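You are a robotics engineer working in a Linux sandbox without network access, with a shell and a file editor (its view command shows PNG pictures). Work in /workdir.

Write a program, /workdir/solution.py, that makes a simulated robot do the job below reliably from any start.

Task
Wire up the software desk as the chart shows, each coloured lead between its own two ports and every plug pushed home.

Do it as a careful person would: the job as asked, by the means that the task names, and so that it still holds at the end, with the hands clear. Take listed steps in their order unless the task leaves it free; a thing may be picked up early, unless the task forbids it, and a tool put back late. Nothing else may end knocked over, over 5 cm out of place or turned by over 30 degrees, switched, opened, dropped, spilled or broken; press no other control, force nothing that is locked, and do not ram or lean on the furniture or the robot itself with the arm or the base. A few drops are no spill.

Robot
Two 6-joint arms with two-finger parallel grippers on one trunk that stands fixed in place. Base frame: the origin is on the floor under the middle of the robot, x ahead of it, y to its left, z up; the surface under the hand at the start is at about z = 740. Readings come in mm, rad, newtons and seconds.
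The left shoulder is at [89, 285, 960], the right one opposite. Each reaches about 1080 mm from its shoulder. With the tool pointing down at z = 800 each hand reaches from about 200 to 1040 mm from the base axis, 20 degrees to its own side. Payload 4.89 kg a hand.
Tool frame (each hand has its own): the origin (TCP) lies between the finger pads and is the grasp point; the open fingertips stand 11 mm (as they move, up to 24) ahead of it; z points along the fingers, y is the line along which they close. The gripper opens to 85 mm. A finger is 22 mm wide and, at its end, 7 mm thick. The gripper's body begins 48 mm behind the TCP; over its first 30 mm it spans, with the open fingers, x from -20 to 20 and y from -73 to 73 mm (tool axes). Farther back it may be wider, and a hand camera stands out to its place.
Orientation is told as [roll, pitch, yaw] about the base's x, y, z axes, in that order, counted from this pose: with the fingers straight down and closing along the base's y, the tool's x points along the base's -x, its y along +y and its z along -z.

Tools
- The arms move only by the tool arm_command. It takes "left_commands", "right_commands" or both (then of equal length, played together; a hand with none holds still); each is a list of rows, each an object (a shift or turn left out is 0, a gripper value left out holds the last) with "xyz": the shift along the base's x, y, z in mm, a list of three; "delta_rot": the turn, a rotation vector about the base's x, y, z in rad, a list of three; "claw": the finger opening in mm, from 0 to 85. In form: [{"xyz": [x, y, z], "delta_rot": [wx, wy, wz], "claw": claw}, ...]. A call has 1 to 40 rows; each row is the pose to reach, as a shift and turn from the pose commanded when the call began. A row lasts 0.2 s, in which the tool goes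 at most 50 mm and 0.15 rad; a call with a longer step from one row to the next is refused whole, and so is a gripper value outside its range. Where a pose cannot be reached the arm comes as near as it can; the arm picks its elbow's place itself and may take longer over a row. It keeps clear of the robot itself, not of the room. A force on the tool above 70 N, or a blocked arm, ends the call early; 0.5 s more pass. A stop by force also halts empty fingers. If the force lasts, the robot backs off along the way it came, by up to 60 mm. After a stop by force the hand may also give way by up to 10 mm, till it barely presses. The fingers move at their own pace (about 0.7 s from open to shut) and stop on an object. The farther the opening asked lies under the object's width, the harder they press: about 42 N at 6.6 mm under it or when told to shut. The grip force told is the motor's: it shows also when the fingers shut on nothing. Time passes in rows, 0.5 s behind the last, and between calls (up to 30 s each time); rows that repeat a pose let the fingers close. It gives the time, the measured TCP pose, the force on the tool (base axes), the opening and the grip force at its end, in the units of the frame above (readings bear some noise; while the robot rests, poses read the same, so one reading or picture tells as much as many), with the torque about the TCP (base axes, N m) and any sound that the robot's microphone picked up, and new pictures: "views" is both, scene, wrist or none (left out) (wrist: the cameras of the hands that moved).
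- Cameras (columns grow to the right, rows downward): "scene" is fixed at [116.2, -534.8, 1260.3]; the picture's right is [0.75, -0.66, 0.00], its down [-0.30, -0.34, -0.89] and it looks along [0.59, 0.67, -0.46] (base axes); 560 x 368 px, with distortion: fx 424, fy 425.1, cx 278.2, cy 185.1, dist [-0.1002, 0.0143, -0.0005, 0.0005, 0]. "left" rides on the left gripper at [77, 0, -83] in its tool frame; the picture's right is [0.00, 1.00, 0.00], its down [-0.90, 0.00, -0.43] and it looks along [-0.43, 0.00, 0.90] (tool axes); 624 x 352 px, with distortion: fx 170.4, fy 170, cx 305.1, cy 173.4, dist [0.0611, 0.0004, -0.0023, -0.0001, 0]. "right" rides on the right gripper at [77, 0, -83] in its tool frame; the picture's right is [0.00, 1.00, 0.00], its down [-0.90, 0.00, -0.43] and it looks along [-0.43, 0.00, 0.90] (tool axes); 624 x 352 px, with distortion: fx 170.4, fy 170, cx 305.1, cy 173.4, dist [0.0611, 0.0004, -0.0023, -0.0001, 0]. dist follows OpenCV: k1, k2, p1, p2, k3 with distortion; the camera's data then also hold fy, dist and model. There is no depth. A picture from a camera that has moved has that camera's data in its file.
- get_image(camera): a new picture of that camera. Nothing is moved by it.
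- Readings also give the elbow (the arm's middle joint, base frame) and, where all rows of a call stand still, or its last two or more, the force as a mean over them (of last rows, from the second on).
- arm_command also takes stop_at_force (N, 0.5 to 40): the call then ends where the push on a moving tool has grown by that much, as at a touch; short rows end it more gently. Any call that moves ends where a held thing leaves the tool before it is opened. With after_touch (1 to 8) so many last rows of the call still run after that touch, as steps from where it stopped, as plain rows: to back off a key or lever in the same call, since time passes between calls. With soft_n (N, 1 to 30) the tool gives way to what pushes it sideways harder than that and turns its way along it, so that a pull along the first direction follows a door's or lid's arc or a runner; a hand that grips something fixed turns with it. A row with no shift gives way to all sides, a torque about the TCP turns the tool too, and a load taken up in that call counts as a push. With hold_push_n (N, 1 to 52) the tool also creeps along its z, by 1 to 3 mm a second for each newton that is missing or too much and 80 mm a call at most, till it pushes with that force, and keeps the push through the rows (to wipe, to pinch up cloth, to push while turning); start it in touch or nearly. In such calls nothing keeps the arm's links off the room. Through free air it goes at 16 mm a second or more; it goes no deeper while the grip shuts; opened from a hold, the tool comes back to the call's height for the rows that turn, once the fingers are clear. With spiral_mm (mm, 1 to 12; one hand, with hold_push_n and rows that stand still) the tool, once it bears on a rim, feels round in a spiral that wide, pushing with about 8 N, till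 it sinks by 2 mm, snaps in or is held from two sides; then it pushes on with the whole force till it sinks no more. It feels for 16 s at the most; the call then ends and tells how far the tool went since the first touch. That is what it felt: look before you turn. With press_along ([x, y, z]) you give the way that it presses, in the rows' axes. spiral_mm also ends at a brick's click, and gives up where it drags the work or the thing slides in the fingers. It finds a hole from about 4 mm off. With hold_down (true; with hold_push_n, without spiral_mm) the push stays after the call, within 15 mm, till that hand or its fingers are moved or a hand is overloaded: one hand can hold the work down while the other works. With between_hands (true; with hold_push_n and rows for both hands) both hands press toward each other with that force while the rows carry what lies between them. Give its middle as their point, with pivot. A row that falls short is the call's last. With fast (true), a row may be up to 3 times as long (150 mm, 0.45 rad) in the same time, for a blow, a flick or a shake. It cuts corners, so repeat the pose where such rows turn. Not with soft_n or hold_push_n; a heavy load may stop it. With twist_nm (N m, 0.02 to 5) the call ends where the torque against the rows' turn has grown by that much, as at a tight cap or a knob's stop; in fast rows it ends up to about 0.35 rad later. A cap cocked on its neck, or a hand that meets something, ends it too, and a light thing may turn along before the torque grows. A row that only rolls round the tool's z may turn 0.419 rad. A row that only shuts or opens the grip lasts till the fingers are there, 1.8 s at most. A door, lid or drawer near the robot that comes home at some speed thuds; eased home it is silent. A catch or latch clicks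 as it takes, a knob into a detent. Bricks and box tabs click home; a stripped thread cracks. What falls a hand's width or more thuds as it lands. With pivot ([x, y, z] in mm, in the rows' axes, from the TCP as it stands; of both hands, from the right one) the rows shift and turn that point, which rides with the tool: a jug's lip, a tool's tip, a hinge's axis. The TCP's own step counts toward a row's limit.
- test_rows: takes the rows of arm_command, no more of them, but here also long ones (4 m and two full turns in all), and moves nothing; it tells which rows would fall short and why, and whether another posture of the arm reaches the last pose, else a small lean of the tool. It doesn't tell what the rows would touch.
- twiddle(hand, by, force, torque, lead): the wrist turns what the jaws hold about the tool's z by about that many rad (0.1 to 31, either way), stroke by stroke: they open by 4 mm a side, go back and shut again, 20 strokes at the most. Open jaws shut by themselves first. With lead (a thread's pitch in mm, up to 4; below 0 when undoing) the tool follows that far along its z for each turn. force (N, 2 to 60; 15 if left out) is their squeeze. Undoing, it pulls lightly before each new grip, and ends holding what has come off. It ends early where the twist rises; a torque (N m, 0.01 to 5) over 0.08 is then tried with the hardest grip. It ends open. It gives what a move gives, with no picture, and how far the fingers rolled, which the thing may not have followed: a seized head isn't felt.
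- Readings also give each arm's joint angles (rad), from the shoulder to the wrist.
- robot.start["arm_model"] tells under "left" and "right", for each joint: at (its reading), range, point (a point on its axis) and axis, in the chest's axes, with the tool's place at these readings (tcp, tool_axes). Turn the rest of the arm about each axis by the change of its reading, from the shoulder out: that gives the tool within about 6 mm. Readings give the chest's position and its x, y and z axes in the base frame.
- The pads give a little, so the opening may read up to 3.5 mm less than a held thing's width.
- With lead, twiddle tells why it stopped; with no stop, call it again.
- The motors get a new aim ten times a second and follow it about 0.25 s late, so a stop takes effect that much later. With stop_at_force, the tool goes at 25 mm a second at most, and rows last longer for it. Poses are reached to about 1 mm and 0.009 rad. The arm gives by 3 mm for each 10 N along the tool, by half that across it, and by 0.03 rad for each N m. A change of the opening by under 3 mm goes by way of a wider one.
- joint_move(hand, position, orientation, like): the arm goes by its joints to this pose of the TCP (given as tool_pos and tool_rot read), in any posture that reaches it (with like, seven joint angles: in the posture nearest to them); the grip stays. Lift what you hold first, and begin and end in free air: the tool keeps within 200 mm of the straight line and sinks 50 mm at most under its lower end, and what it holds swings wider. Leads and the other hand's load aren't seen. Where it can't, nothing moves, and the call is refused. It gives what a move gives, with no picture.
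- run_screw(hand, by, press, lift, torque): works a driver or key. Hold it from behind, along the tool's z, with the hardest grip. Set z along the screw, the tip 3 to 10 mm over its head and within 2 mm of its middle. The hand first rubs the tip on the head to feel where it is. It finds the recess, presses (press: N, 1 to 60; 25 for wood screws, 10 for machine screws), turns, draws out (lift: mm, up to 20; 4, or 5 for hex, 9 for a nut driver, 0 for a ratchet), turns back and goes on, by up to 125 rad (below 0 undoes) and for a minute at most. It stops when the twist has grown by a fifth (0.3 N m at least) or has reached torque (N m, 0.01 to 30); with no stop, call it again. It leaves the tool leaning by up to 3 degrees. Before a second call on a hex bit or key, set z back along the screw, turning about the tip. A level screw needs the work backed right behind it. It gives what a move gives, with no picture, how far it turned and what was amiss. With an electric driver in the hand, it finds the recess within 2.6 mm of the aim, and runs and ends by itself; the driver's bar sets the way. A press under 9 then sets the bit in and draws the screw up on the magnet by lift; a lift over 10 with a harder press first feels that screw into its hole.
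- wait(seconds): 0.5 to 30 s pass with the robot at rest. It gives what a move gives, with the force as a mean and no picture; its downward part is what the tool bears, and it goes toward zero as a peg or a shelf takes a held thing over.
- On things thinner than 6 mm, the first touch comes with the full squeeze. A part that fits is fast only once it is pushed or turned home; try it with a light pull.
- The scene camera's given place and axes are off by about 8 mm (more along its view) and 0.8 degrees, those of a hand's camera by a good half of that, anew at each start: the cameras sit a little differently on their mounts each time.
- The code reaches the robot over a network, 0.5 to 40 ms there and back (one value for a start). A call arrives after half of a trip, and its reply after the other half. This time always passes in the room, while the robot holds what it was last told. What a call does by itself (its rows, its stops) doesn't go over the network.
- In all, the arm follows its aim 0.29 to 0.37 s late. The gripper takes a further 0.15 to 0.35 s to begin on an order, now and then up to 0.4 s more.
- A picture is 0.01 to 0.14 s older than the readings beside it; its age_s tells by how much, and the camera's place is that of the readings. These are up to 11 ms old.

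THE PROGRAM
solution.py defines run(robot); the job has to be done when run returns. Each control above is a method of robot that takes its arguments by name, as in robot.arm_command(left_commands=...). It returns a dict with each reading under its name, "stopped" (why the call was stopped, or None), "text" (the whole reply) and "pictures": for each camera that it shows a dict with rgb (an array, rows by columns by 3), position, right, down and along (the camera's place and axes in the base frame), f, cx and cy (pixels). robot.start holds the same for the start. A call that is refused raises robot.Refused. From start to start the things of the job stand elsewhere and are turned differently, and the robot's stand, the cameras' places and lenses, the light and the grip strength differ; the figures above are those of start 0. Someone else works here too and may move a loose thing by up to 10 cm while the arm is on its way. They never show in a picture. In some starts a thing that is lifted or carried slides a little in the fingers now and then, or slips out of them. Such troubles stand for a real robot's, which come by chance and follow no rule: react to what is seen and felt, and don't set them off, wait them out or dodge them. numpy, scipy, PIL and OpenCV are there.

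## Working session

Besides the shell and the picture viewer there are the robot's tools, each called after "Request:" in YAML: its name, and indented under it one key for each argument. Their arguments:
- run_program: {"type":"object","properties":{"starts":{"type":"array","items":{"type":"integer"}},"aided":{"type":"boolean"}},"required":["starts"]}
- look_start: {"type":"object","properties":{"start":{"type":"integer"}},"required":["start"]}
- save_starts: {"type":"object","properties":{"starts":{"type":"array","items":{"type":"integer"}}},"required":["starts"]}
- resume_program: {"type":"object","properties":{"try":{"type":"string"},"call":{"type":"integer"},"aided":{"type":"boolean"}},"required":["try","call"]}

Start 0 reads:
clock: 0.0
left_tool_pos: [642.3, 408.6, 1080.4]
left_tool_rot: [0.0, 0.0, 0.0]
left_wrist_force: [-0.5, 0.6, -0.2]
left_ft_torque: [0.01, -0.03, 0.01]
left_width: 85.7
left_grasp_force: 0.0
left_joint angles: [-0.213, 0.187, 0.0, 1.525, 1.712, 1.571, -0.213]
left_elbow: [137.3, 430.6, 1376.0]
right_tool_pos: [570.1, -179.3, 1105.0]
right_tool_rot: [0.0, 0.0, 0.0]
right_wrist_force: [-0.3, 0.6, -0.4]
right_ft_torque: [-0.01, 0.03, 0.03]
right_width: 85.0
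right_grasp_force: 0.1
right_joint angles: [0.201, 0.134, 0.0, 1.522, 1.658, 1.571, 0.201]
right_elbow: [115.3, -403.0, 1382.3]
chest position: [0.1, 0.0, 960.0]
chest axes: [[1.0, 0.0, 0.0], [0.0, 1.0, 0.0], [0.0, 0.0, 1.0]]
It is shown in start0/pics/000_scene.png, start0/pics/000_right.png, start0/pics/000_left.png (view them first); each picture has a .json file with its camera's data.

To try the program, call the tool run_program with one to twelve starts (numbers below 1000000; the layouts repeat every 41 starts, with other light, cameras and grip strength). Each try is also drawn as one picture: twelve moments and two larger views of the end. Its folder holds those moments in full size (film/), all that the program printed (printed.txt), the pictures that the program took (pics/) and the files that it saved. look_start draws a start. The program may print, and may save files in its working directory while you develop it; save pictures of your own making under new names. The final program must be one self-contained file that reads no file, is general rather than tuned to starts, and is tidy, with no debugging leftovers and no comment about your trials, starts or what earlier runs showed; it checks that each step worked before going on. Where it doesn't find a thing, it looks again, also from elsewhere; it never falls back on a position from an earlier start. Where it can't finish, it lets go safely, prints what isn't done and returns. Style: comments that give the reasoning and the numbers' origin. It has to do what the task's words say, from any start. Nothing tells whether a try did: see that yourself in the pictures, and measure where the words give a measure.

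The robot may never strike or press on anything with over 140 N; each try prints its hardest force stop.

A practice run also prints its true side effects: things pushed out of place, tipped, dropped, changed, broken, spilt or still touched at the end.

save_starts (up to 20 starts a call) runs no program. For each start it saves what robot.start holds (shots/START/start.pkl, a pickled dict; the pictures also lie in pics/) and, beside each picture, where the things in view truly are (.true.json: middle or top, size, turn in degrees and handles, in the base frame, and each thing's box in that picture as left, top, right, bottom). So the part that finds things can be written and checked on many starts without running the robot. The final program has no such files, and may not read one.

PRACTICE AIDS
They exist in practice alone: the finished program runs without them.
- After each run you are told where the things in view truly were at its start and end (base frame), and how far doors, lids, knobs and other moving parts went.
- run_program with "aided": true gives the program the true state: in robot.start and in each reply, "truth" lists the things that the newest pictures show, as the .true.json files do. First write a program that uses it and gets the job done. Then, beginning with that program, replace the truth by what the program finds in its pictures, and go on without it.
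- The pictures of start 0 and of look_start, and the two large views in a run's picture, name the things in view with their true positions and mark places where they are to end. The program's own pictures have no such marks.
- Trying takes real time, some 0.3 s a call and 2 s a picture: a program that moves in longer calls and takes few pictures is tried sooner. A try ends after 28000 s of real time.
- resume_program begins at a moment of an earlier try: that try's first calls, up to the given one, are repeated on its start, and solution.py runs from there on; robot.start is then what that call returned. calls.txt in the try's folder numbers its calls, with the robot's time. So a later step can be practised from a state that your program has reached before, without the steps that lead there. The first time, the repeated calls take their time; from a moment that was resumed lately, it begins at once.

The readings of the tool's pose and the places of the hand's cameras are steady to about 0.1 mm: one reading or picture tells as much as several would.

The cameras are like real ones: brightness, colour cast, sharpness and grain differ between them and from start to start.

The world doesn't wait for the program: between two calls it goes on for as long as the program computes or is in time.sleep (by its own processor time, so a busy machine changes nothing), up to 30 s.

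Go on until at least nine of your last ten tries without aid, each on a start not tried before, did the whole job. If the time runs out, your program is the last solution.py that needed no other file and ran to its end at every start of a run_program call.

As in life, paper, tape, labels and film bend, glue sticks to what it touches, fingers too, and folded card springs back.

```bash
cd /workdir; ls -laR . | head -60; cat start0/pics/*.json; nproc; python3 -c "import cv2,scipy,numpy;print(cv2.__version__,scipy.__version__,numpy.__version__)"
```

```text
.:
total 16
drwxr-xr-x  4 agent agent 4096 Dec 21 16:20 .
drwxr-xr-x 22 root  root  4096 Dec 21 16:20 ..
drwxr-xr-x  2 agent agent 4096 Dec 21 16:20 pics
drwxr-xr-x  3 agent agent 4096 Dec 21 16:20 start0

./pics:
total 8
drwxr-xr-x 2 agent agent 4096 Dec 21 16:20 .
drwxr-xr-x 4 agent agent 4096 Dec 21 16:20 ..

./start0:
total 12
drwxr-xr-x 3 agent agent 4096 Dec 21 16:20 .
drwxr-xr-x 4 agent agent 4096 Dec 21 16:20 ..
drwxr-xr-x 2 agent agent 4096 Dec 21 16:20 pics

./start0/pics:
total 1016
drwxr-xr-x 2 agent agent   4096 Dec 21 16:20 .
drwxr-xr-x 3 agent agent   4096 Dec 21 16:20 ..
-rw-r--r-- 1 agent agent    274 Jan  1  1970 000_left.json
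-rw-r--r-- 1 agent agent 333670 Jan  1  1970 000_left.png
-rw-r--r-- 1 agent agent    272 Jan  1  1970 000_right.json
-rw-r--r-- 1 agent agent 336237 Jan  1  1970 000_right.png
-rw-r--r-- 1 agent agent    274 Jan  1  1970 000_scene.json
-rw-r--r-- 1 agent agent 342154 Jan  1  1970 000_scene.png
{"position": [565.3, 409.4, 1163.0], "right": [0.0003, 1.0, -0.0002], "down": [0.9026, -0.0002, 0.4305], "along": [0.4305, -0.0003, -0.9026], "f": 170.4, "cx": 305.1, "cy": 173.4, "fy": 170.0, "dist": [0.0611, 0.0004, -0.0023, -0.0001, 0], "model": "radial", "age_s": 0.041}{"position": [492.9, -179.5, 1188.2], "right": [0.0003, 1.0, -0.0], "down": [0.9027, -0.0003, 0.4303], "along": [0.4303, -0.0002, -0.9027], "f": 170.4, "cx": 305.1, "cy": 173.4, "fy": 170.0, "dist": [0.0611, 0.0004, -0.0023, -0.0001, 0], "model": "radial", "age_s": 0.049}{"position": [116.2, -534.8, 1260.3], "right": [0.7522, -0.659, 0.0], "down": [-0.3022, -0.345, -0.8886], "along": [0.5856, 0.6684, -0.4586], "f": 424.0, "cx": 278.2, "cy": 185.1, "fy": 425.1, "dist": [-0.1002, 0.0143, -0.0005, 0.0005, 0], "model": "radial", "age_s": 0.059}2
4.12.0 1.16.1 2.3.5
```

View /workdir/start0/pics/000_scene.png

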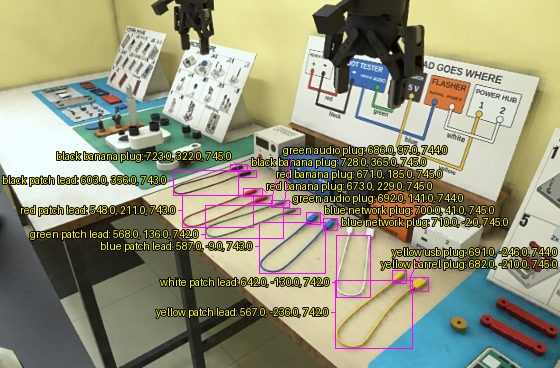

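View /workdir/start0/pics/000_right.png

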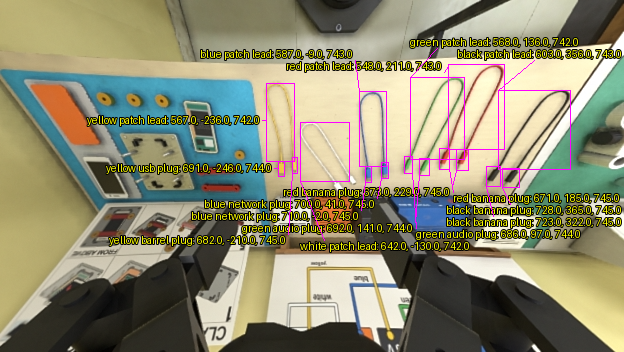

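View /workdir/start0/pics/000_left.png

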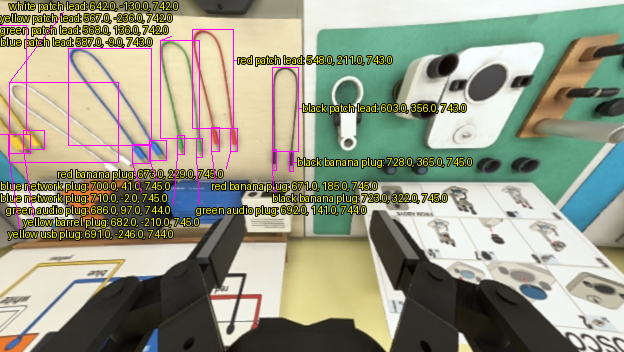

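Request:
save_starts:
  starts: [0,1,2,3,4,5,6,7,8,9,10,11,12,13,14,15,16,17,18,19]

```text
shots/0: start.pkl, pics/000_scene.true.json, pics/000_right.true.json, pics/000_left.true.json
shots/1: start.pkl, pics/000_scene.true.json, pics/000_right.true.json, pics/000_left.true.json
shots/2: start.pkl, pics/000_scene.true.json, pics/000_right.true.json, pics/000_left.true.json
shots/3: start.pkl, pics/000_scene.true.json, pics/000_right.true.json, pics/000_left.true.json
shots/4: start.pkl, pics/000_scene.true.json, pics/000_right.true.json, pics/000_left.true.json
shots/5: start.pkl, pics/000_scene.true.json, pics/000_right.true.json, pics/000_left.true.json
shots/6: start.pkl, pics/000_scene.true.json, pics/000_right.true.json, pics/000_left.true.json
shots/7: start.pkl, pics/000_scene.true.json, pics/000_right.true.json, pics/000_left.true.json
shots/8: start.pkl, pics/000_scene.true.json, pics/000_right.true.json, pics/000_left.true.json
shots/9: start.pkl, pics/000_scene.true.json, pics/000_right.true.json, pics/000_left.true.json
shots/10: start.pkl, pics/000_scene.true.json, pics/000_right.true.json, pics/000_left.true.json
shots/11: start.pkl, pics/000_scene.true.json, pics/000_right.true.json, pics/000_left.true.json
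shots/12: start.pkl, pics/000_scene.true.json, pics/000_right.true.json, pics/000_left.true.json
shots/13: start.pkl, pics/000_scene.true.json, pics/000_right.true.json, pics/000_left.true.json
shots/14: start.pkl, pics/000_scene.true.json, pics/000_right.true.json, pics/000_left.true.json
shots/15: start.pkl, pics/000_scene.true.json, pics/000_right.true.json, pics/000_left.true.json
shots/16: start.pkl, pics/000_scene.true.json, pics/000_right.true.json, pics/000_left.true.json
shots/17: start.pkl, pics/000_scene.true.json, pics/000_right.true.json, pics/000_left.true.json
shots/18: start.pkl, pics/000_scene.true.json, pics/000_right.true.json, pics/000_left.true.json
shots/19: start.pkl, pics/000_scene.true.json, pics/000_right.true.json, pics/000_left.true.json
```

Request:
look_start:
  start: 1

```text
clock: 0.0
left_tool_pos: [620.9, 316.0, 1049.2]
left_tool_rot: [0.0, 0.0, 0.0]
left_wrist_force: [0.3, 0.4, 0.1]
left_ft_torque: [0.03, 0.02, 0.0]
left_width: 85.1
left_grasp_force: 0.1
left_joint angles: [-0.054, 0.171, 0.0, 1.625, 1.796, 1.571, -0.054]
left_elbow: [132.8, 415.8, 1378.7]
right_tool_pos: [509.1, -235.1, 1099.3]
right_tool_rot: [0.0, 0.0, 0.0]
right_wrist_force: [-0.2, -1.0, -0.8]
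right_ft_torque: [0.0, -0.02, -0.03]
right_width: 85.3
right_grasp_force: 0.0
right_joint angles: [0.112, -0.054, 0.0, 1.735, 1.681, 1.571, 0.112]
right_elbow: [35.8, -416.4, 1381.0]
chest position: [-0.0, 0.0, 960.2]
chest axes: [[1.0, 0.0, 0.0], [0.0, 1.0, 0.0], [0.0, 0.0, 1.0]]
pictures: runs/002_start1/pics/000_scene.png, runs/002_start1/pics/000_right.png, runs/002_start1/pics/000_left.png
```

```bash
cd /workdir; ls shots/0 shots/0/pics; cat shots/0/pics/*.true.json; python3 -c "
import pickle
d=pickle.load(open('shots/0/start.pkl','rb'))
for k,v in d.items():
    if k!='pictures': print(k,':',v)
    else:
        for c,p in v.items(): print(c,{a:(b if a!='rgb' else b.shape) for a,b in p.items()})
"
```

```text
shots/0:
pics
start.pkl

shots/0/pics:
000_left.json
000_left.png
000_left.true.json
000_right.json
000_right.png
000_right.true.json
000_scene.json
000_scene.png
000_scene.true.json
{"time_s": 0.0, "things": [{"name": "red patch lead", "centre": [548.0, 211.0, 743.0], "corners": [[473.0, 195.0, 742.0], [641.0, 186.0, 745.0], [642.0, 230.0, 745.0], [474.0, 231.0, 742.0]], "top_z": 745.0, "box": [192, 29, 233, 128]}, {"name": "red banana plug", "centre": [673.0, 229.0, 745.0], "size": [10.0, 10.0, 49.0], "yaw": -92.0, "tilt": 90, "foot_top_z": [740.0, 750.0], "box": [230, 128, 237, 151]}, {"name": "red banana plug", "centre": [671.0, 185.0, 745.0], "size": [10.0, 10.0, 49.0], "yaw": -92.0, "tilt": 90, "foot_top_z": [740.0, 750.0], "box": [211, 127, 219, 151]}, {"name": "black patch lead", "centre": [603.0, 356.0, 743.0], "corners": [[526.0, 346.0, 742.0], [693.0, 325.0, 745.0], [698.0, 368.0, 745.0], [530.0, 382.0, 742.0]], "top_z": 745.0, "box": [272, 67, 298, 151]}, {"name": "black banana plug", "centre": [728.0, 365.0, 745.0], "size": [10.0, 10.0, 49.0],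 "yaw": -96.0, "tilt": 90, "foot_top_z": [740.0, 750.0], "box": [289, 151, 293, 171]}, {"name": "black banana plug", "centre": [723.0, 322.0, 745.0], "size": [10.0, 10.0, 49.0], "yaw": -96.0, "tilt": 90, "foot_top_z": [740.0, 750.0], "box": [272, 149, 276, 170]}, {"name": "blue patch lead", "centre": [587.0, -9.0, 743.0], "corners": [[508.0, -10.0, 742.0], [516.0, -45.0, 742.0], [684.0, -8.0, 745.0], [674.0, 35.0, 745.0]], "top_z": 746.0, "box": [68, 48, 151, 145]}, {"name": "blue network plug", "centre": [700.0, 41.0, 745.0], "size": [14.0, 11.0, 41.0], "yaw": -76.0, "tilt": 90, "foot_top_z": [740.0, 751.0], "box": [149, 140, 166, 160]}, {"name": "blue network plug", "centre": [710.0, -2.0, 745.0], "size": [14.0, 11.0, 41.0], "yaw": -76.0, "tilt": 90, "foot_top_z": [740.0, 751.0], "box": [132, 144, 150, 163]}, {"name": "green patch lead", "centre": [568.0, 136.0, 742.0], "corners": [[487.0, 131.0, 742.0], [659.0, 101.0, 744.0], [666.0, 144.0, 744.0], [492.0, 164.0, 742.0]], "top_z": 745.0, "box": [160, 40, 199, 138]}, {"name": "green audio plug", "centre": [692.0, 141.0, 744.0], "size": [9.0, 9.0, 41.0], "yaw": -98.0, "tilt": 90, "foot_top_z": [740.0, 749.0], "box": [196, 138, 202, 157]}, {"name": "green audio plug", "centre": [686.0, 97.0, 744.0], "size": [9.0, 9.0, 41.0], "yaw": -98.0, "tilt": 90, "foot_top_z": [740.0, 749.0], "box": [177, 135, 184, 154]}, {"name": "yellow patch lead", "centre": [567.0, -236.0, 742.0], "corners": [[487.0, -230.0, 742.0], [492.0, -263.0, 742.0], [667.0, -245.0, 744.0], [657.0, -211.0, 745.0]], "top_z": 745.0, "box": [-69, 25, 26, 134]}, {"name": "yellow barrel plug", "centre": [682.0, -210.0, 745.0], "size": [10.0, 10.0, 38.0], "yaw": -86.0, "tilt": 90, "foot_top_z": [740.0, 750.0], "box": [23, 130, 44, 149]}, {"name": "yellow usb plug",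 "centre": [691.0, -246.0, 744.0], "size": [16.0, 8.0, 37.0], "yaw": -93.0, "tilt": 90, "foot_top_z": [740.0, 748.0], "box": [8, 134, 30, 153]}, {"name": "white patch lead", "centre": [642.0, -130.0, 742.0], "corners": [[567.0, -160.0, 742.0], [584.0, -188.0, 742.0], [732.0, -95.0, 744.0], [710.0, -57.0, 743.0]], "top_z": 744.0, "box": [9, 82, 118, 162]}]}{"time_s": 0.0, "things": [{"name": "red patch lead", "centre": [548.0, 211.0, 743.0], "corners": [[473.0, 195.0, 742.0], [641.0, 186.0, 745.0], [642.0, 230.0, 745.0], [474.0, 231.0, 742.0]], "top_z": 745.0, "box": [448, 64, 504, 149]}, {"name": "red banana plug", "centre": [673.0, 229.0, 745.0], "size": [10.0, 10.0, 49.0], "yaw": -92.0, "tilt": 90, "foot_top_z": [740.0, 750.0], "box": [456, 149, 468, 170]}, {"name": "red banana plug", "centre": [671.0, 185.0, 745.0], "size": [10.0, 10.0, 49.0], "yaw": -92.0, "tilt": 90, "foot_top_z": [740.0, 750.0], "box": [439, 148, 449, 169]}, {"name": "black patch lead", "centre": [603.0, 356.0, 743.0], "corners": [[526.0, 346.0, 742.0], [693.0, 325.0, 745.0], [698.0, 368.0, 745.0], [530.0, 382.0, 742.0]], "top_z": 745.0, "box": [498, 90, 570, 169]}, {"name": "black banana plug", "centre": [728.0, 365.0, 745.0], "size": [10.0, 10.0, 49.0], "yaw": -96.0, "tilt": 90, "foot_top_z": [740.0, 750.0], "box": [502, 168, 519, 187]}, {"name": "black banana plug", "centre": [723.0, 322.0, 745.0], "size": [10.0, 10.0, 49.0], "yaw": -96.0, "tilt": 90, "foot_top_z": [740.0, 750.0], "box": [486, 166, 500, 186]}, {"name": "blue patch lead", "centre": [587.0, -9.0, 743.0], "corners": [[508.0, -10.0, 742.0], [516.0, -45.0, 742.0], [684.0, -8.0, 745.0], [674.0, 35.0, 745.0]], "top_z": 746.0, "box": [359, 91, 386, 166]}, {"name": "blue network plug", "centre": [700.0, 41.0, 745.0], "size": [14.0, 11.0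, 41.0], "yaw": -76.0, "tilt": 90, "foot_top_z": [740.0, 751.0], "box": [381, 162, 388, 178]}, {"name": "blue network plug", "centre": [710.0, -2.0, 745.0], "size": [14.0, 11.0, 41.0], "yaw": -76.0, "tilt": 90, "foot_top_z": [740.0, 751.0], "box": [365, 166, 371, 182]}, {"name": "green patch lead", "centre": [568.0, 136.0, 742.0], "corners": [[487.0, 131.0, 742.0], [659.0, 101.0, 744.0], [666.0, 144.0, 744.0], [492.0, 164.0, 742.0]], "top_z": 745.0, "box": [410, 77, 464, 159]}, {"name": "green audio plug", "centre": [692.0, 141.0, 744.0], "size": [9.0, 9.0, 41.0], "yaw": -98.0, "tilt": 90, "foot_top_z": [740.0, 749.0], "box": [419, 158, 429, 175]}, {"name": "green audio plug", "centre": [686.0, 97.0, 744.0], "size": [9.0, 9.0, 41.0], "yaw": -98.0, "tilt": 90, "foot_top_z": [740.0, 749.0], "box": [404, 156, 412, 173]}, {"name": "yellow patch lead", "centre": [567.0, -236.0, 742.0], "corners": [[487.0, -230.0, 742.0], [492.0, -263.0, 742.0], [667.0, -245.0, 744.0], [657.0, -211.0, 745.0]], "top_z": 745.0, "box": [266, 83, 294, 161]}, {"name": "yellow barrel plug", "centre": [682.0, -210.0, 745.0], "size": [10.0, 10.0, 38.0], "yaw": -86.0, "tilt": 90, "foot_top_z": [740.0, 750.0], "box": [292, 157, 297, 173]}, {"name": "yellow usb plug", "centre": [691.0, -246.0, 744.0], "size": [16.0, 8.0, 37.0], "yaw": -93.0, "tilt": 90, "foot_top_z": [740.0, 748.0], "box": [278, 161, 284, 176]}, {"name": "white patch lead", "centre": [642.0, -130.0, 742.0], "corners": [[567.0, -160.0, 742.0], [584.0, -188.0, 742.0], [732.0, -95.0, 744.0], [710.0, -57.0, 743.0]], "top_z": 744.0, "box": [300, 122, 349, 181]}]}{"time_s": 0.0, "things": [{"name": "red patch lead", "centre": [548.0, 211.0, 743.0], "corners": [[473.0, 195.0, 742.0], [641.0, 186.0, 745.0], [642.0, 230.0, 745.0], [474.0, 231.0,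 742.0]], "top_z": 745.0, "box": [182, 195, 253, 227]}, {"name": "red banana plug", "centre": [673.0, 229.0, 745.0], "size": [10.0, 10.0, 49.0], "yaw": -92.0, "tilt": 90, "foot_top_z": [740.0, 750.0], "box": [243, 188, 262, 196]}, {"name": "red banana plug", "centre": [671.0, 185.0, 745.0], "size": [10.0, 10.0, 49.0], "yaw": -92.0, "tilt": 90, "foot_top_z": [740.0, 750.0], "box": [253, 195, 272, 203]}, {"name": "black patch lead", "centre": [603.0, 356.0, 743.0], "corners": [[526.0, 346.0, 742.0], [693.0, 325.0, 745.0], [698.0, 368.0, 745.0], [530.0, 382.0, 742.0]], "top_z": 745.0, "box": [173, 170, 238, 195]}, {"name": "black banana plug", "centre": [728.0, 365.0, 745.0], "size": [10.0, 10.0, 49.0], "yaw": -96.0, "tilt": 90, "foot_top_z": [740.0, 750.0], "box": [230, 164, 247, 171]}, {"name": "black banana plug", "centre": [723.0, 322.0, 745.0], "size": [10.0, 10.0, 49.0], "yaw": -96.0, "tilt": 90, "foot_top_z": [740.0, 750.0], "box": [238, 170, 256, 177]}, {"name": "blue patch lead", "centre": [587.0, -9.0, 743.0], "corners": [[508.0, -10.0, 742.0], [516.0, -45.0, 742.0], [684.0, -8.0, 745.0], [674.0, 35.0, 745.0]], "top_z": 746.0, "box": [259, 222, 325, 273]}, {"name": "blue network plug", "centre": [700.0, 41.0, 745.0], "size": [14.0, 11.0, 41.0], "yaw": -76.0, "tilt": 90, "foot_top_z": [740.0, 751.0], "box": [306, 212, 320, 224]}, {"name": "blue network plug", "centre": [710.0, -2.0, 745.0], "size": [14.0, 11.0, 41.0], "yaw": -76.0, "tilt": 90, "foot_top_z": [740.0, 751.0], "box": [323, 218, 337, 230]}, {"name": "green patch lead", "centre": [568.0, 136.0, 742.0], "corners": [[487.0, 131.0, 742.0], [659.0, 101.0, 744.0], [666.0, 144.0, 744.0], [492.0, 164.0, 742.0]], "top_z": 745.0, "box": [205, 205, 283, 238]}, {"name": "green audio plug", "centre": [692.0, 141.0,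 744.0], "size": [9.0, 9.0, 41.0], "yaw": -98.0, "tilt": 90, "foot_top_z": [740.0, 749.0], "box": [271, 200, 289, 207]}, {"name": "green audio plug", "centre": [686.0, 97.0, 744.0], "size": [9.0, 9.0, 41.0], "yaw": -98.0, "tilt": 90, "foot_top_z": [740.0, 749.0], "box": [283, 208, 300, 214]}, {"name": "yellow patch lead", "centre": [567.0, -236.0, 742.0], "corners": [[487.0, -230.0, 742.0], [492.0, -263.0, 742.0], [667.0, -245.0, 744.0], [657.0, -211.0, 745.0]], "top_z": 745.0, "box": [335, 280, 412, 348]}, {"name": "yellow barrel plug", "centre": [682.0, -210.0, 745.0], "size": [10.0, 10.0, 38.0], "yaw": -86.0, "tilt": 90, "foot_top_z": [740.0, 750.0], "box": [392, 270, 406, 283]}, {"name": "yellow usb plug", "centre": [691.0, -246.0, 744.0], "size": [16.0, 8.0, 37.0], "yaw": -93.0, "tilt": 90, "foot_top_z": [740.0, 748.0], "box": [410, 277, 428, 291]}, {"name": "white patch lead", "centre": [642.0, -130.0, 742.0], "corners": [[567.0, -160.0, 742.0], [584.0, -188.0, 742.0], [732.0, -95.0, 744.0], [710.0, -57.0, 743.0]], "top_z": 744.0, "box": [336, 235, 370, 297]}]}stopped : None
text : clock: 0.0
left_tool_pos: [642.3, 408.6, 1080.4]
left_tool_rot: [0.0, 0.0, 0.0]
left_wrist_force: [-0.5, 0.6, -0.2]
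left_ft_torque: [0.01, -0.03, 0.01]
left_width: 85.7
left_grasp_force: 0.0
left_joint angles: [-0.213, 0.187, 0.0, 1.525, 1.712, 1.571, -0.213]
left_elbow: [137.3, 430.6, 1376.0]
right_tool_pos: [570.1, -179.3, 1105.0]
right_tool_rot: [0.0, 0.0, 0.0]
right_wrist_force: [-0.3, 0.6, -0.4]
right_ft_torque: [-0.01, 0.03, 0.03]
right_width: 85.0
right_grasp_force: 0.1
right_joint angles: [0.201, 0.134, 0.0, 1.522, 1.658, 1.571, 0.201]
right_elbow: [115.3, -403.0, 1382.3]
chest position: [0.1, 0.0, 960.0]
chest axes: [[1.0, 0.0, 0.0], [0.0, 1.0, 0.0], [0.0, 0.0, 1.0]]
clock : 0.0
left_tool_pos : [642.3, 408.6, 1080.4]
left_tool_rot : [0.0, 0.0, 0.0]
left_wrist_force : [-0.5, 0.6, -0.2]
left_ft_torque : [0.01, -0.03, 0.01]
left_width : 85.7
left_grasp_force : 0.0
left_joint angles : [-0.213, 0.187, 0.0, 1.525, 1.712, 1.571, -0.213]
left_elbow : [137.3, 430.6, 1376.0]
right_tool_pos : [570.1, -179.3, 1105.0]
right_tool_rot : [0.0, 0.0, 0.0]
right_wrist_force : [-0.3, 0.6, -0.4]
right_ft_torque : [-0.01, 0.03, 0.03]
right_width : 85.0
right_grasp_force : 0.1
right_joint angles : [0.201, 0.134, 0.0, 1.522, 1.658, 1.571, 0.201]
right_elbow : [115.3, -403.0, 1382.3]
chest position : [0.1, 0.0, 960.0]
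chest axes : [[1.0, 0.0, 0.0], [0.0, 1.0, 0.0], [0.0, 0.0, 1.0]]
scene {'position': array([ 116.2, -534.8, 1260.3]), 'right': array([ 0.7522, -0.659 ,  0.    ]), 'down': array([-0.3022, -0.345 , -0.8886]), 'along': array([ 0.5856,  0.6684, -0.4586]), 'f': 424.0, 'cx': 278.2, 'cy': 185.1, 'fy': 425.1, 'dist': array([-0.1002,  0.0143, -0.0005,  0.0005,  0.    ]), 'model': 'radial', 'age_s': 0.059, 'rgb': (368, 560, 3)}
right {'position': array([ 492.9, -179.5, 1188.2]), 'right': array([ 3.e-04,  1.e+00, -0.e+00]), 'down': array([ 9.027e-01, -3.000e-04,  4.303e-01]), 'along': array([ 4.303e-01, -2.000e-04, -9.027e-01]), 'f': 170.4, 'cx': 305.1, 'cy': 173.4, 'fy': 170.0, 'dist': array([ 0.0611,  0.0004, -0.0023, -0.0001,  0.    ]), 'model': 'radial', 'age_s': 0.049, 'rgb': (352, 624, 3)}
left {'position': array([ 565.3,  409.4, 1163. ]), 'right': array([ 3.e-04,  1.e+00, -2.e-04]), 'down': array([ 9.026e-01, -2.000e-04,  4.305e-01]), 'along': array([ 4.305e-01, -3.000e-04, -9.026e-01]), 'f': 170.4, 'cx': 305.1, 'cy': 173.4, 'fy': 170.0, 'dist': array([ 0.0611,  0.0004, -0.0023, -0.0001,  0.    ]), 'model': 'radial', 'age_s': 0.041, 'rgb': (352, 624, 3)}
arm_model : {'left': {'at': [-0.21293, 0.18605, 0.0, 1.52594, 1.71217, 1.5708, -0.21293], 'range': [[-2.96706, 2.96706], [-1.65806, 1.95477], [0.0, 0.0], [0.03491, 2.86234], [-1.15192, 4.76475], [-2.96706, 2.96706], [-3.05433, 3.05433]], 'point': [[60.0, 420.0, 0.0], [89.2, 285.1, 0.0], [89.2, 285.1, 0.0], [138.3, 429.8, 417.7], [517.7, 511.8, 362.5], [544.5, 387.7, 362.5], [642.3, 408.8, 262.5]], 'axis': [[0.0, 0.0, -1.0], [-0.2113, 0.9774, 0.0], [0.0, 0.0, 0.0], [-0.2113, 0.9774, 0.0], [0.2113, -0.9774, 0.0], [0.9774, 0.2113, 0.0001], [-0.0001, 0.0, 1.0]], 'slides': [False, False, False, False, False, False, False], 'tcp':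 [642.3, 408.8, 120.4], 'tool_axes': [[-1.0, -0.0001, -0.0001], [-0.0001, 1.0, 0.0], [0.0001, 0.0, -1.0]]}, 'right': {'at': [0.20089, 0.13491, 0.0, 1.52263, 1.65754, 1.5708, 0.20089], 'range': [[-2.96706, 2.96706], [-1.65806, 1.95477], [0.0, 0.0], [0.03491, 2.86234], [-1.15192, 4.76475], [-2.96706, 2.96706], [-3.05433, 3.05433]], 'point': [[60.0, -420.0, 0.0], [32.5, -284.8, 0.0], [32.5, -284.8, 0.0], [114.6, -401.7, 421.1], [497.3, -323.8, 387.2], [472.0, -199.4, 387.2], [570.0, -179.4, 287.2]], 'axis': [[0.0, 0.0, 1.0], [-0.1995, 0.9799, 0.0], [0.0, 0.0, 0.0], [-0.1995, 0.9799, 0.0], [0.1995, -0.9799, 0.0], [-0.9799, -0.1995, 0.0], [0.0, 0.0, -1.0]], 'slides': [False, False, False, False, False, False, False], 'tcp': [570.0, -179.4, 145.1], 'tool_axes': [[-1.0, 0.0, 0.0], [0.0, 1.0, 0.0], [0.0, 0.0, -1.0]]}}
```

```bash
cd /workdir; mkdir -p v; python3 -c "
import cv2,numpy as np
for g in range(3):
  ims=[cv2.resize(cv2.imread(f'shots/{i}/pics/000_scene.png'),None,fx=1.6,fy=1.6,interpolation=cv2.INTER_CUBIC) for i in range(g*6,g*6+6)]
  cv2.imwrite(f'v/scene{g}.png',np.vstack([np.hstack(ims[i:i+2]) for i in (0,2,4)]))
"
```

```text
(no output)
```

View /workdir/v/scene0.png

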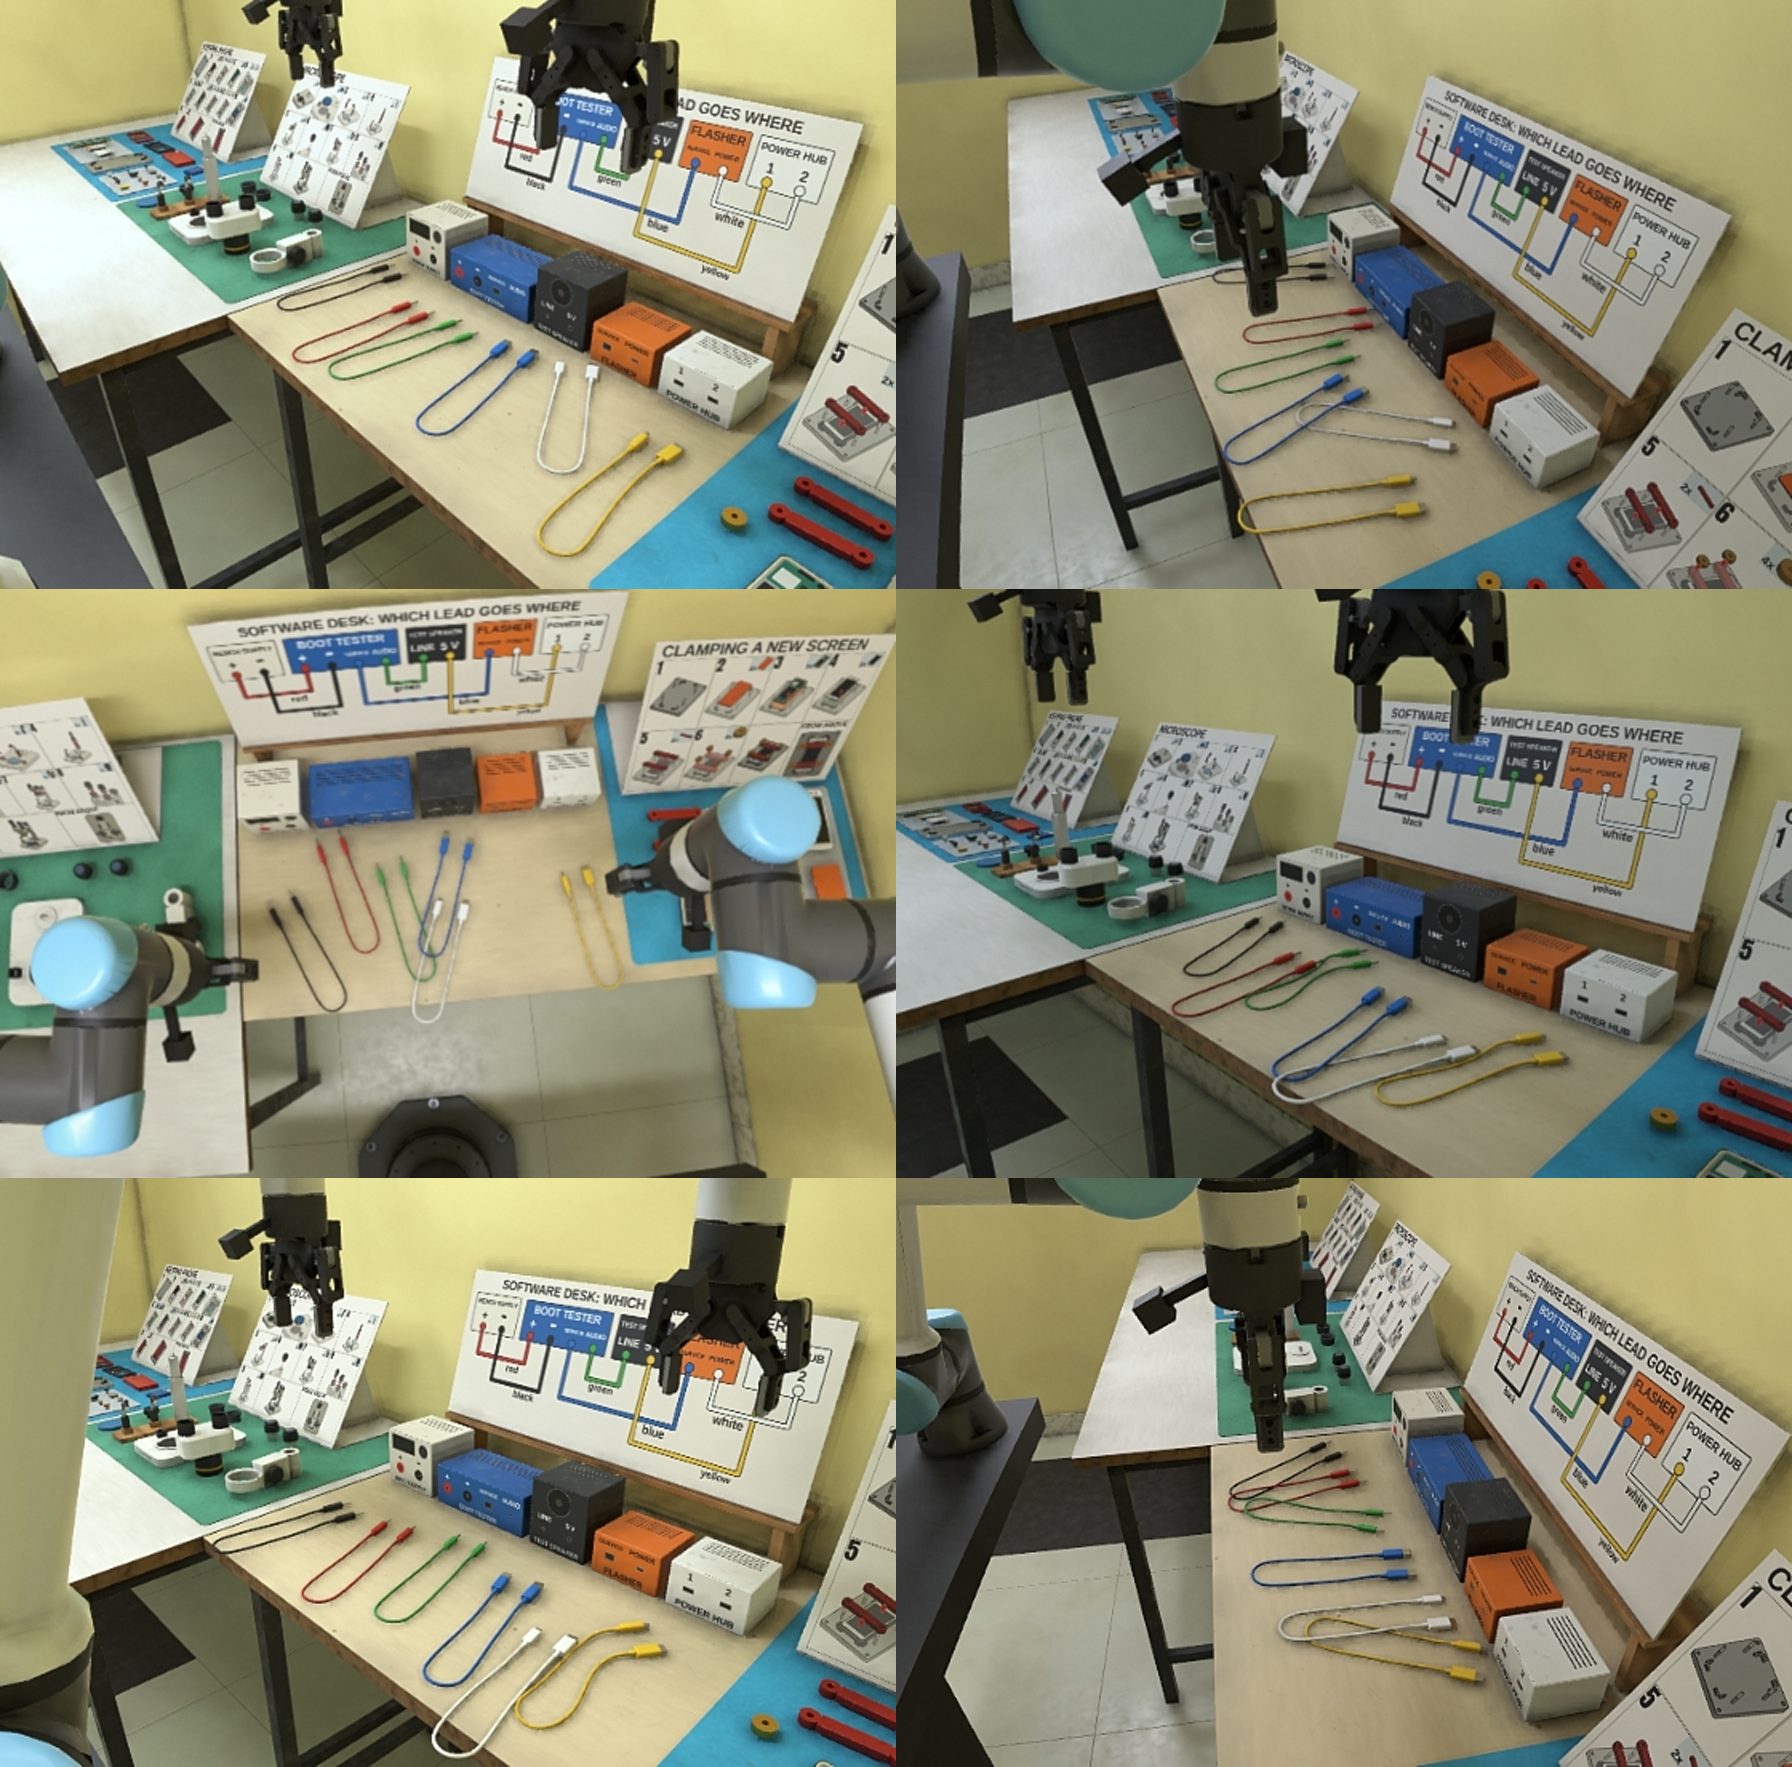

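View /workdir/v/scene1.png

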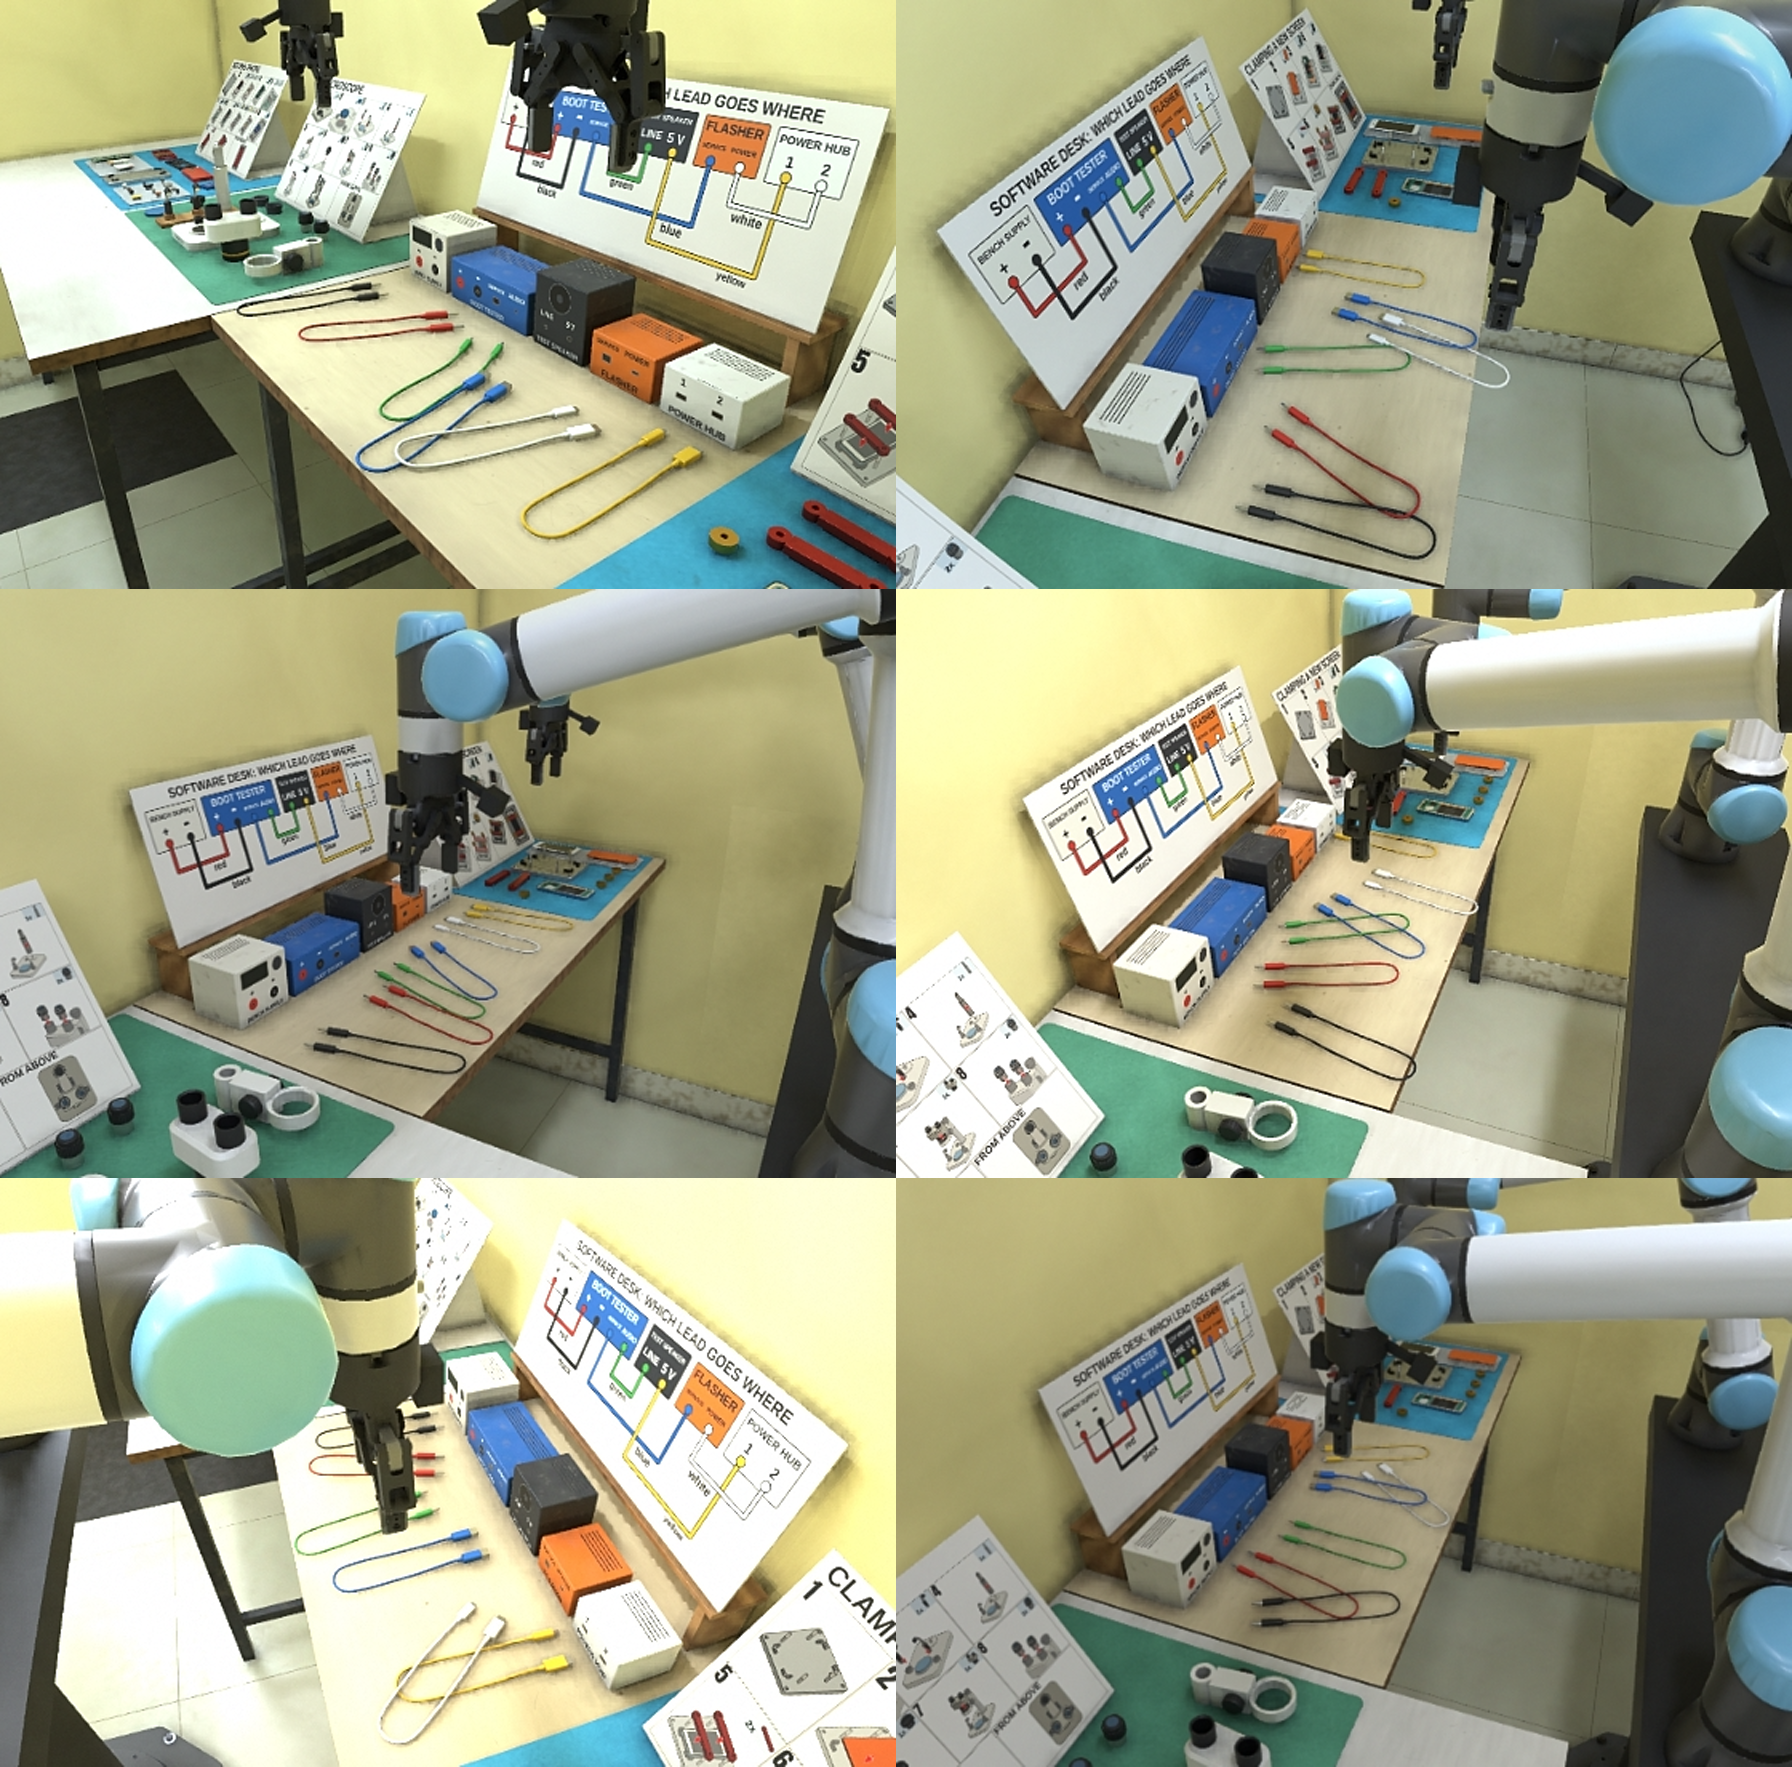

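```bash
cd /workdir; python3 -c "
import json,pickle,glob
for s in range(20):
    th={}
    for f in glob.glob(f'shots/{s}/pics/*.true.json'):
        for t in json.load(open(f))['things']:
            th[(t['name'],tuple(t['centre']))]=t
    d=pickle.load(open(f'shots/{s}/start.pkl','rb'))
    print(s,d['left_tool_pos'],d['right_tool_pos'],d['pictures']['scene']['position'],d['pictures']['left']['f'],d['pictures']['right']['f'], d['pictures']['left']['rgb'].shape)
    if s<4:
      for k,t in sorted(th.items()):
        if 'lead' not in t['name']: print('   ',t['name'],t['centre'],t.get('size'),t.get('yaw'),t.get('tilt'))
    else: print('   ',sorted(set(k[0] for k in th if 'patch' not in k[0] and k[0].split()[0] not in 'red black blue green yellow')))
"
```

```text
0 [642.3, 408.6, 1080.4] [570.1, -179.3, 1105.0] [ 116.2 -534.8 1260.3] 170.4 170.4 (352, 624, 3)
    black banana plug [723.0, 322.0, 745.0] [10.0, 10.0, 49.0] -96.0 90
    black banana plug [728.0, 365.0, 745.0] [10.0, 10.0, 49.0] -96.0 90
    blue network plug [700.0, 41.0, 745.0] [14.0, 11.0, 41.0] -76.0 90
    blue network plug [710.0, -2.0, 745.0] [14.0, 11.0, 41.0] -76.0 90
    green audio plug [686.0, 97.0, 744.0] [9.0, 9.0, 41.0] -98.0 90
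    green audio plug [692.0, 141.0, 744.0] [9.0, 9.0, 41.0] -98.0 90
    red banana plug [671.0, 185.0, 745.0] [10.0, 10.0, 49.0] -92.0 90
    red banana plug [673.0, 229.0, 745.0] [10.0, 10.0, 49.0] -92.0 90
    yellow barrel plug [682.0, -210.0, 745.0] [10.0, 10.0, 38.0] -86.0 90
    yellow usb plug [691.0, -246.0, 744.0] [16.0, 8.0, 37.0] -93.0 90
1 [620.9, 316.0, 1049.2] [509.1, -235.1, 1099.3] [ 391.5 -659.9 1365. ] 170.4 170.4 (352, 624, 3)
    black banana plug [787.0, 245.0, 745.0] [10.0, 10.0, 49.0] -111.0 90
    black banana plug [803.0, 286.0, 745.0] [10.0, 10.0, 49.0] -111.0 90
    blue network plug [689.0, -27.0, 745.0] [14.0, 11.0, 41.0] -75.0 90
    blue network plug [702.0, -69.0, 746.0] [14.0, 11.0, 41.0] -77.0 88
    green audio plug [729.0, 11.0, 744.0] [9.0, 9.0, 41.0] -93.0 90
    green audio plug [731.0, 54.0, 744.0] [9.0, 9.0, 41.0] -93.0 90
    red banana plug [795.0, 74.0, 745.0] [10.0, 10.0, 49.0] -103.0 90
    red banana plug [805.0, 117.0, 745.0] [10.0, 10.0, 49.0] -103.0 90
    yellow barrel plug [685.0, -233.0, 745.0] [10.0, 10.0, 38.0] -106.0 90
    yellow usb plug [672.0, -275.0, 744.0] [16.0, 8.0, 37.0] -106.0 90
2 [554.0, 242.2, 1025.6] [617.1, -335.9, 1037.2] [ 497.1  -42.1 1751.5] 170.4 170.4 (352, 624, 3)
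    black banana plug [680.0, 235.0, 745.0] [10.0, 10.0, 49.0] -65.0 90
    black banana plug [699.0, 195.0, 745.0] [10.0, 10.0, 49.0] -65.0 90
    blue network plug [766.0, -126.0, 745.0] [14.0, 11.0, 41.0] -109.0 90
    blue network plug [781.0, -84.0, 745.0] [14.0, 11.0, 41.0] -107.0 90
    green audio plug [735.0, 39.0, 745.0] [9.0, 9.0, 41.0] -77.0 90
    green audio plug [744.0, -4.0, 745.0] [9.0, 9.0, 41.0] -81.0 90
    red banana plug [789.0, 145.0, 745.0] [10.0, 10.0, 49.0] -74.0 90
    red banana plug [801.0, 103.0, 745.0] [10.0, 10.0, 49.0] -74.0 90
    yellow barrel plug [689.0, -294.0, 745.0] [10.0, 10.0, 38.0] -79.0 90
    yellow usb plug [696.0, -337.0, 744.0] [16.0, 8.0, 37.0] -79.0 90
3 [524.4, 287.4, 1112.2] [570.5, -226.9, 1105.6] [ 146.8 -570.9 1153.9] 170.4 170.4 (352, 624, 3)
    black banana plug [810.0, 288.0, 745.0] [10.0, 10.0, 49.0] -68.0 90
    black banana plug [826.0, 248.0, 745.0] [10.0, 10.0, 49.0] -68.0 90
    blue network plug [752.0, -26.0, 745.0] [14.0, 11.0, 41.0] -76.0 90
    blue network plug [755.0, -67.0, 745.0] [14.0, 11.0, 41.0] -82.0 90
    green audio plug [818.0, 50.0, 744.0] [9.0, 9.0, 41.0] -115.0 90
    green audio plug [836.0, 90.0, 744.0] [9.0, 9.0, 41.0] -115.0 90
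    red banana plug [756.0, 142.0, 745.0] [10.0, 10.0, 49.0] -88.0 90
    red banana plug [757.0, 98.0, 745.0] [10.0, 10.0, 49.0] -87.0 91
    yellow barrel plug [801.0, -225.0, 745.0] [10.0, 10.0, 38.0] -119.0 90
    yellow usb plug [779.0, -263.0, 744.0] [16.0, 8.0, 37.0] -119.0 90
4 [551.8, 97.5, 1060.7] [686.4, -377.9, 1045.0] [  68.3 -656.  1231.5] 170.4 170.4 (352, 624, 3)
    []
5 [622.1, 283.7, 1019.7] [580.5, -154.8, 1087.2] [ 562.3 -663.7 1352.9] 170.4 170.4 (352, 624, 3)
    []
6 [690.6, 265.0, 1041.2] [646.9, -339.0, 1067.3] [ 217.9 -753.8 1190.4] 170.4 170.4 (352, 624, 3)
    []
7 [545.9, 127.5, 1062.0] [654.1, -319.3, 1090.5] [ 578.9  597.  1405.6] 170.4 170.4 (352, 624, 3)
    []
8 [580.8, 362.9, 1022.0] [673.0, -214.3, 1034.7] [ 157.6 1070.4 1303.2] 170.4 170.4 (352, 624, 3)
    []
9 [531.9, 177.1, 1041.7] [525.7, -195.0, 1032.7] [ 274.   956.6 1509.9] 170.4 170.4 (352, 624, 3)
    []
10 [574.4, 210.2, 1101.1] [585.6, -228.9, 1082.2] [ 510.2 -630.3 1459.9] 170.4 170.4 (352, 624, 3)
    []
11 [576.4, 296.0, 1076.3] [669.9, -219.7, 1031.2] [ 322.5 1023.6 1525.4] 170.4 170.4 (352, 624, 3)
    []
12 [521.2, 206.3, 1032.2] [673.4, -313.2, 1018.8] [ 229.3 -730.4 1225.7] 170.4 170.4 (352, 624, 3)
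    []
13 [616.5, 335.6, 1065.2] [666.3, -220.1, 1051.2] [ 201.4 -557.7 1398.9] 170.4 170.4 (352, 624, 3)
    []
14 [600.2, 347.2, 1085.6] [679.2, -270.9, 1048.0] [ 261.   636.1 1331.3] 170.4 170.4 (352, 624, 3)
    []
15 [683.1, 241.1, 1017.8] [573.2, -277.4, 1052.2] [ -87.9  805.2 1169.6] 170.4 170.4 (352, 624, 3)
    []
16 [647.0, 227.5, 1046.8] [640.1, -289.9, 1063.1] [ 208.2 -740.1 1192.6] 170.4 170.4 (352, 624, 3)
    []
17 [583.0, 235.2, 1081.7] [702.0, -310.5, 1039.9] [ 186.1 -638.5 1199.8] 170.4 170.4 (352, 624, 3)
    []
18 [642.2, 253.7, 1013.4] [642.4, -272.2, 1022.5] [ 214.7 -648.1 1206.3] 170.4 170.4 (352, 624, 3)
    []
19 [660.1, 183.0, 1019.4] [572.7, -330.2, 1007.8] [  81.4  491.2 1257.1] 170.4 170.4 (352, 624, 3)
    []
```

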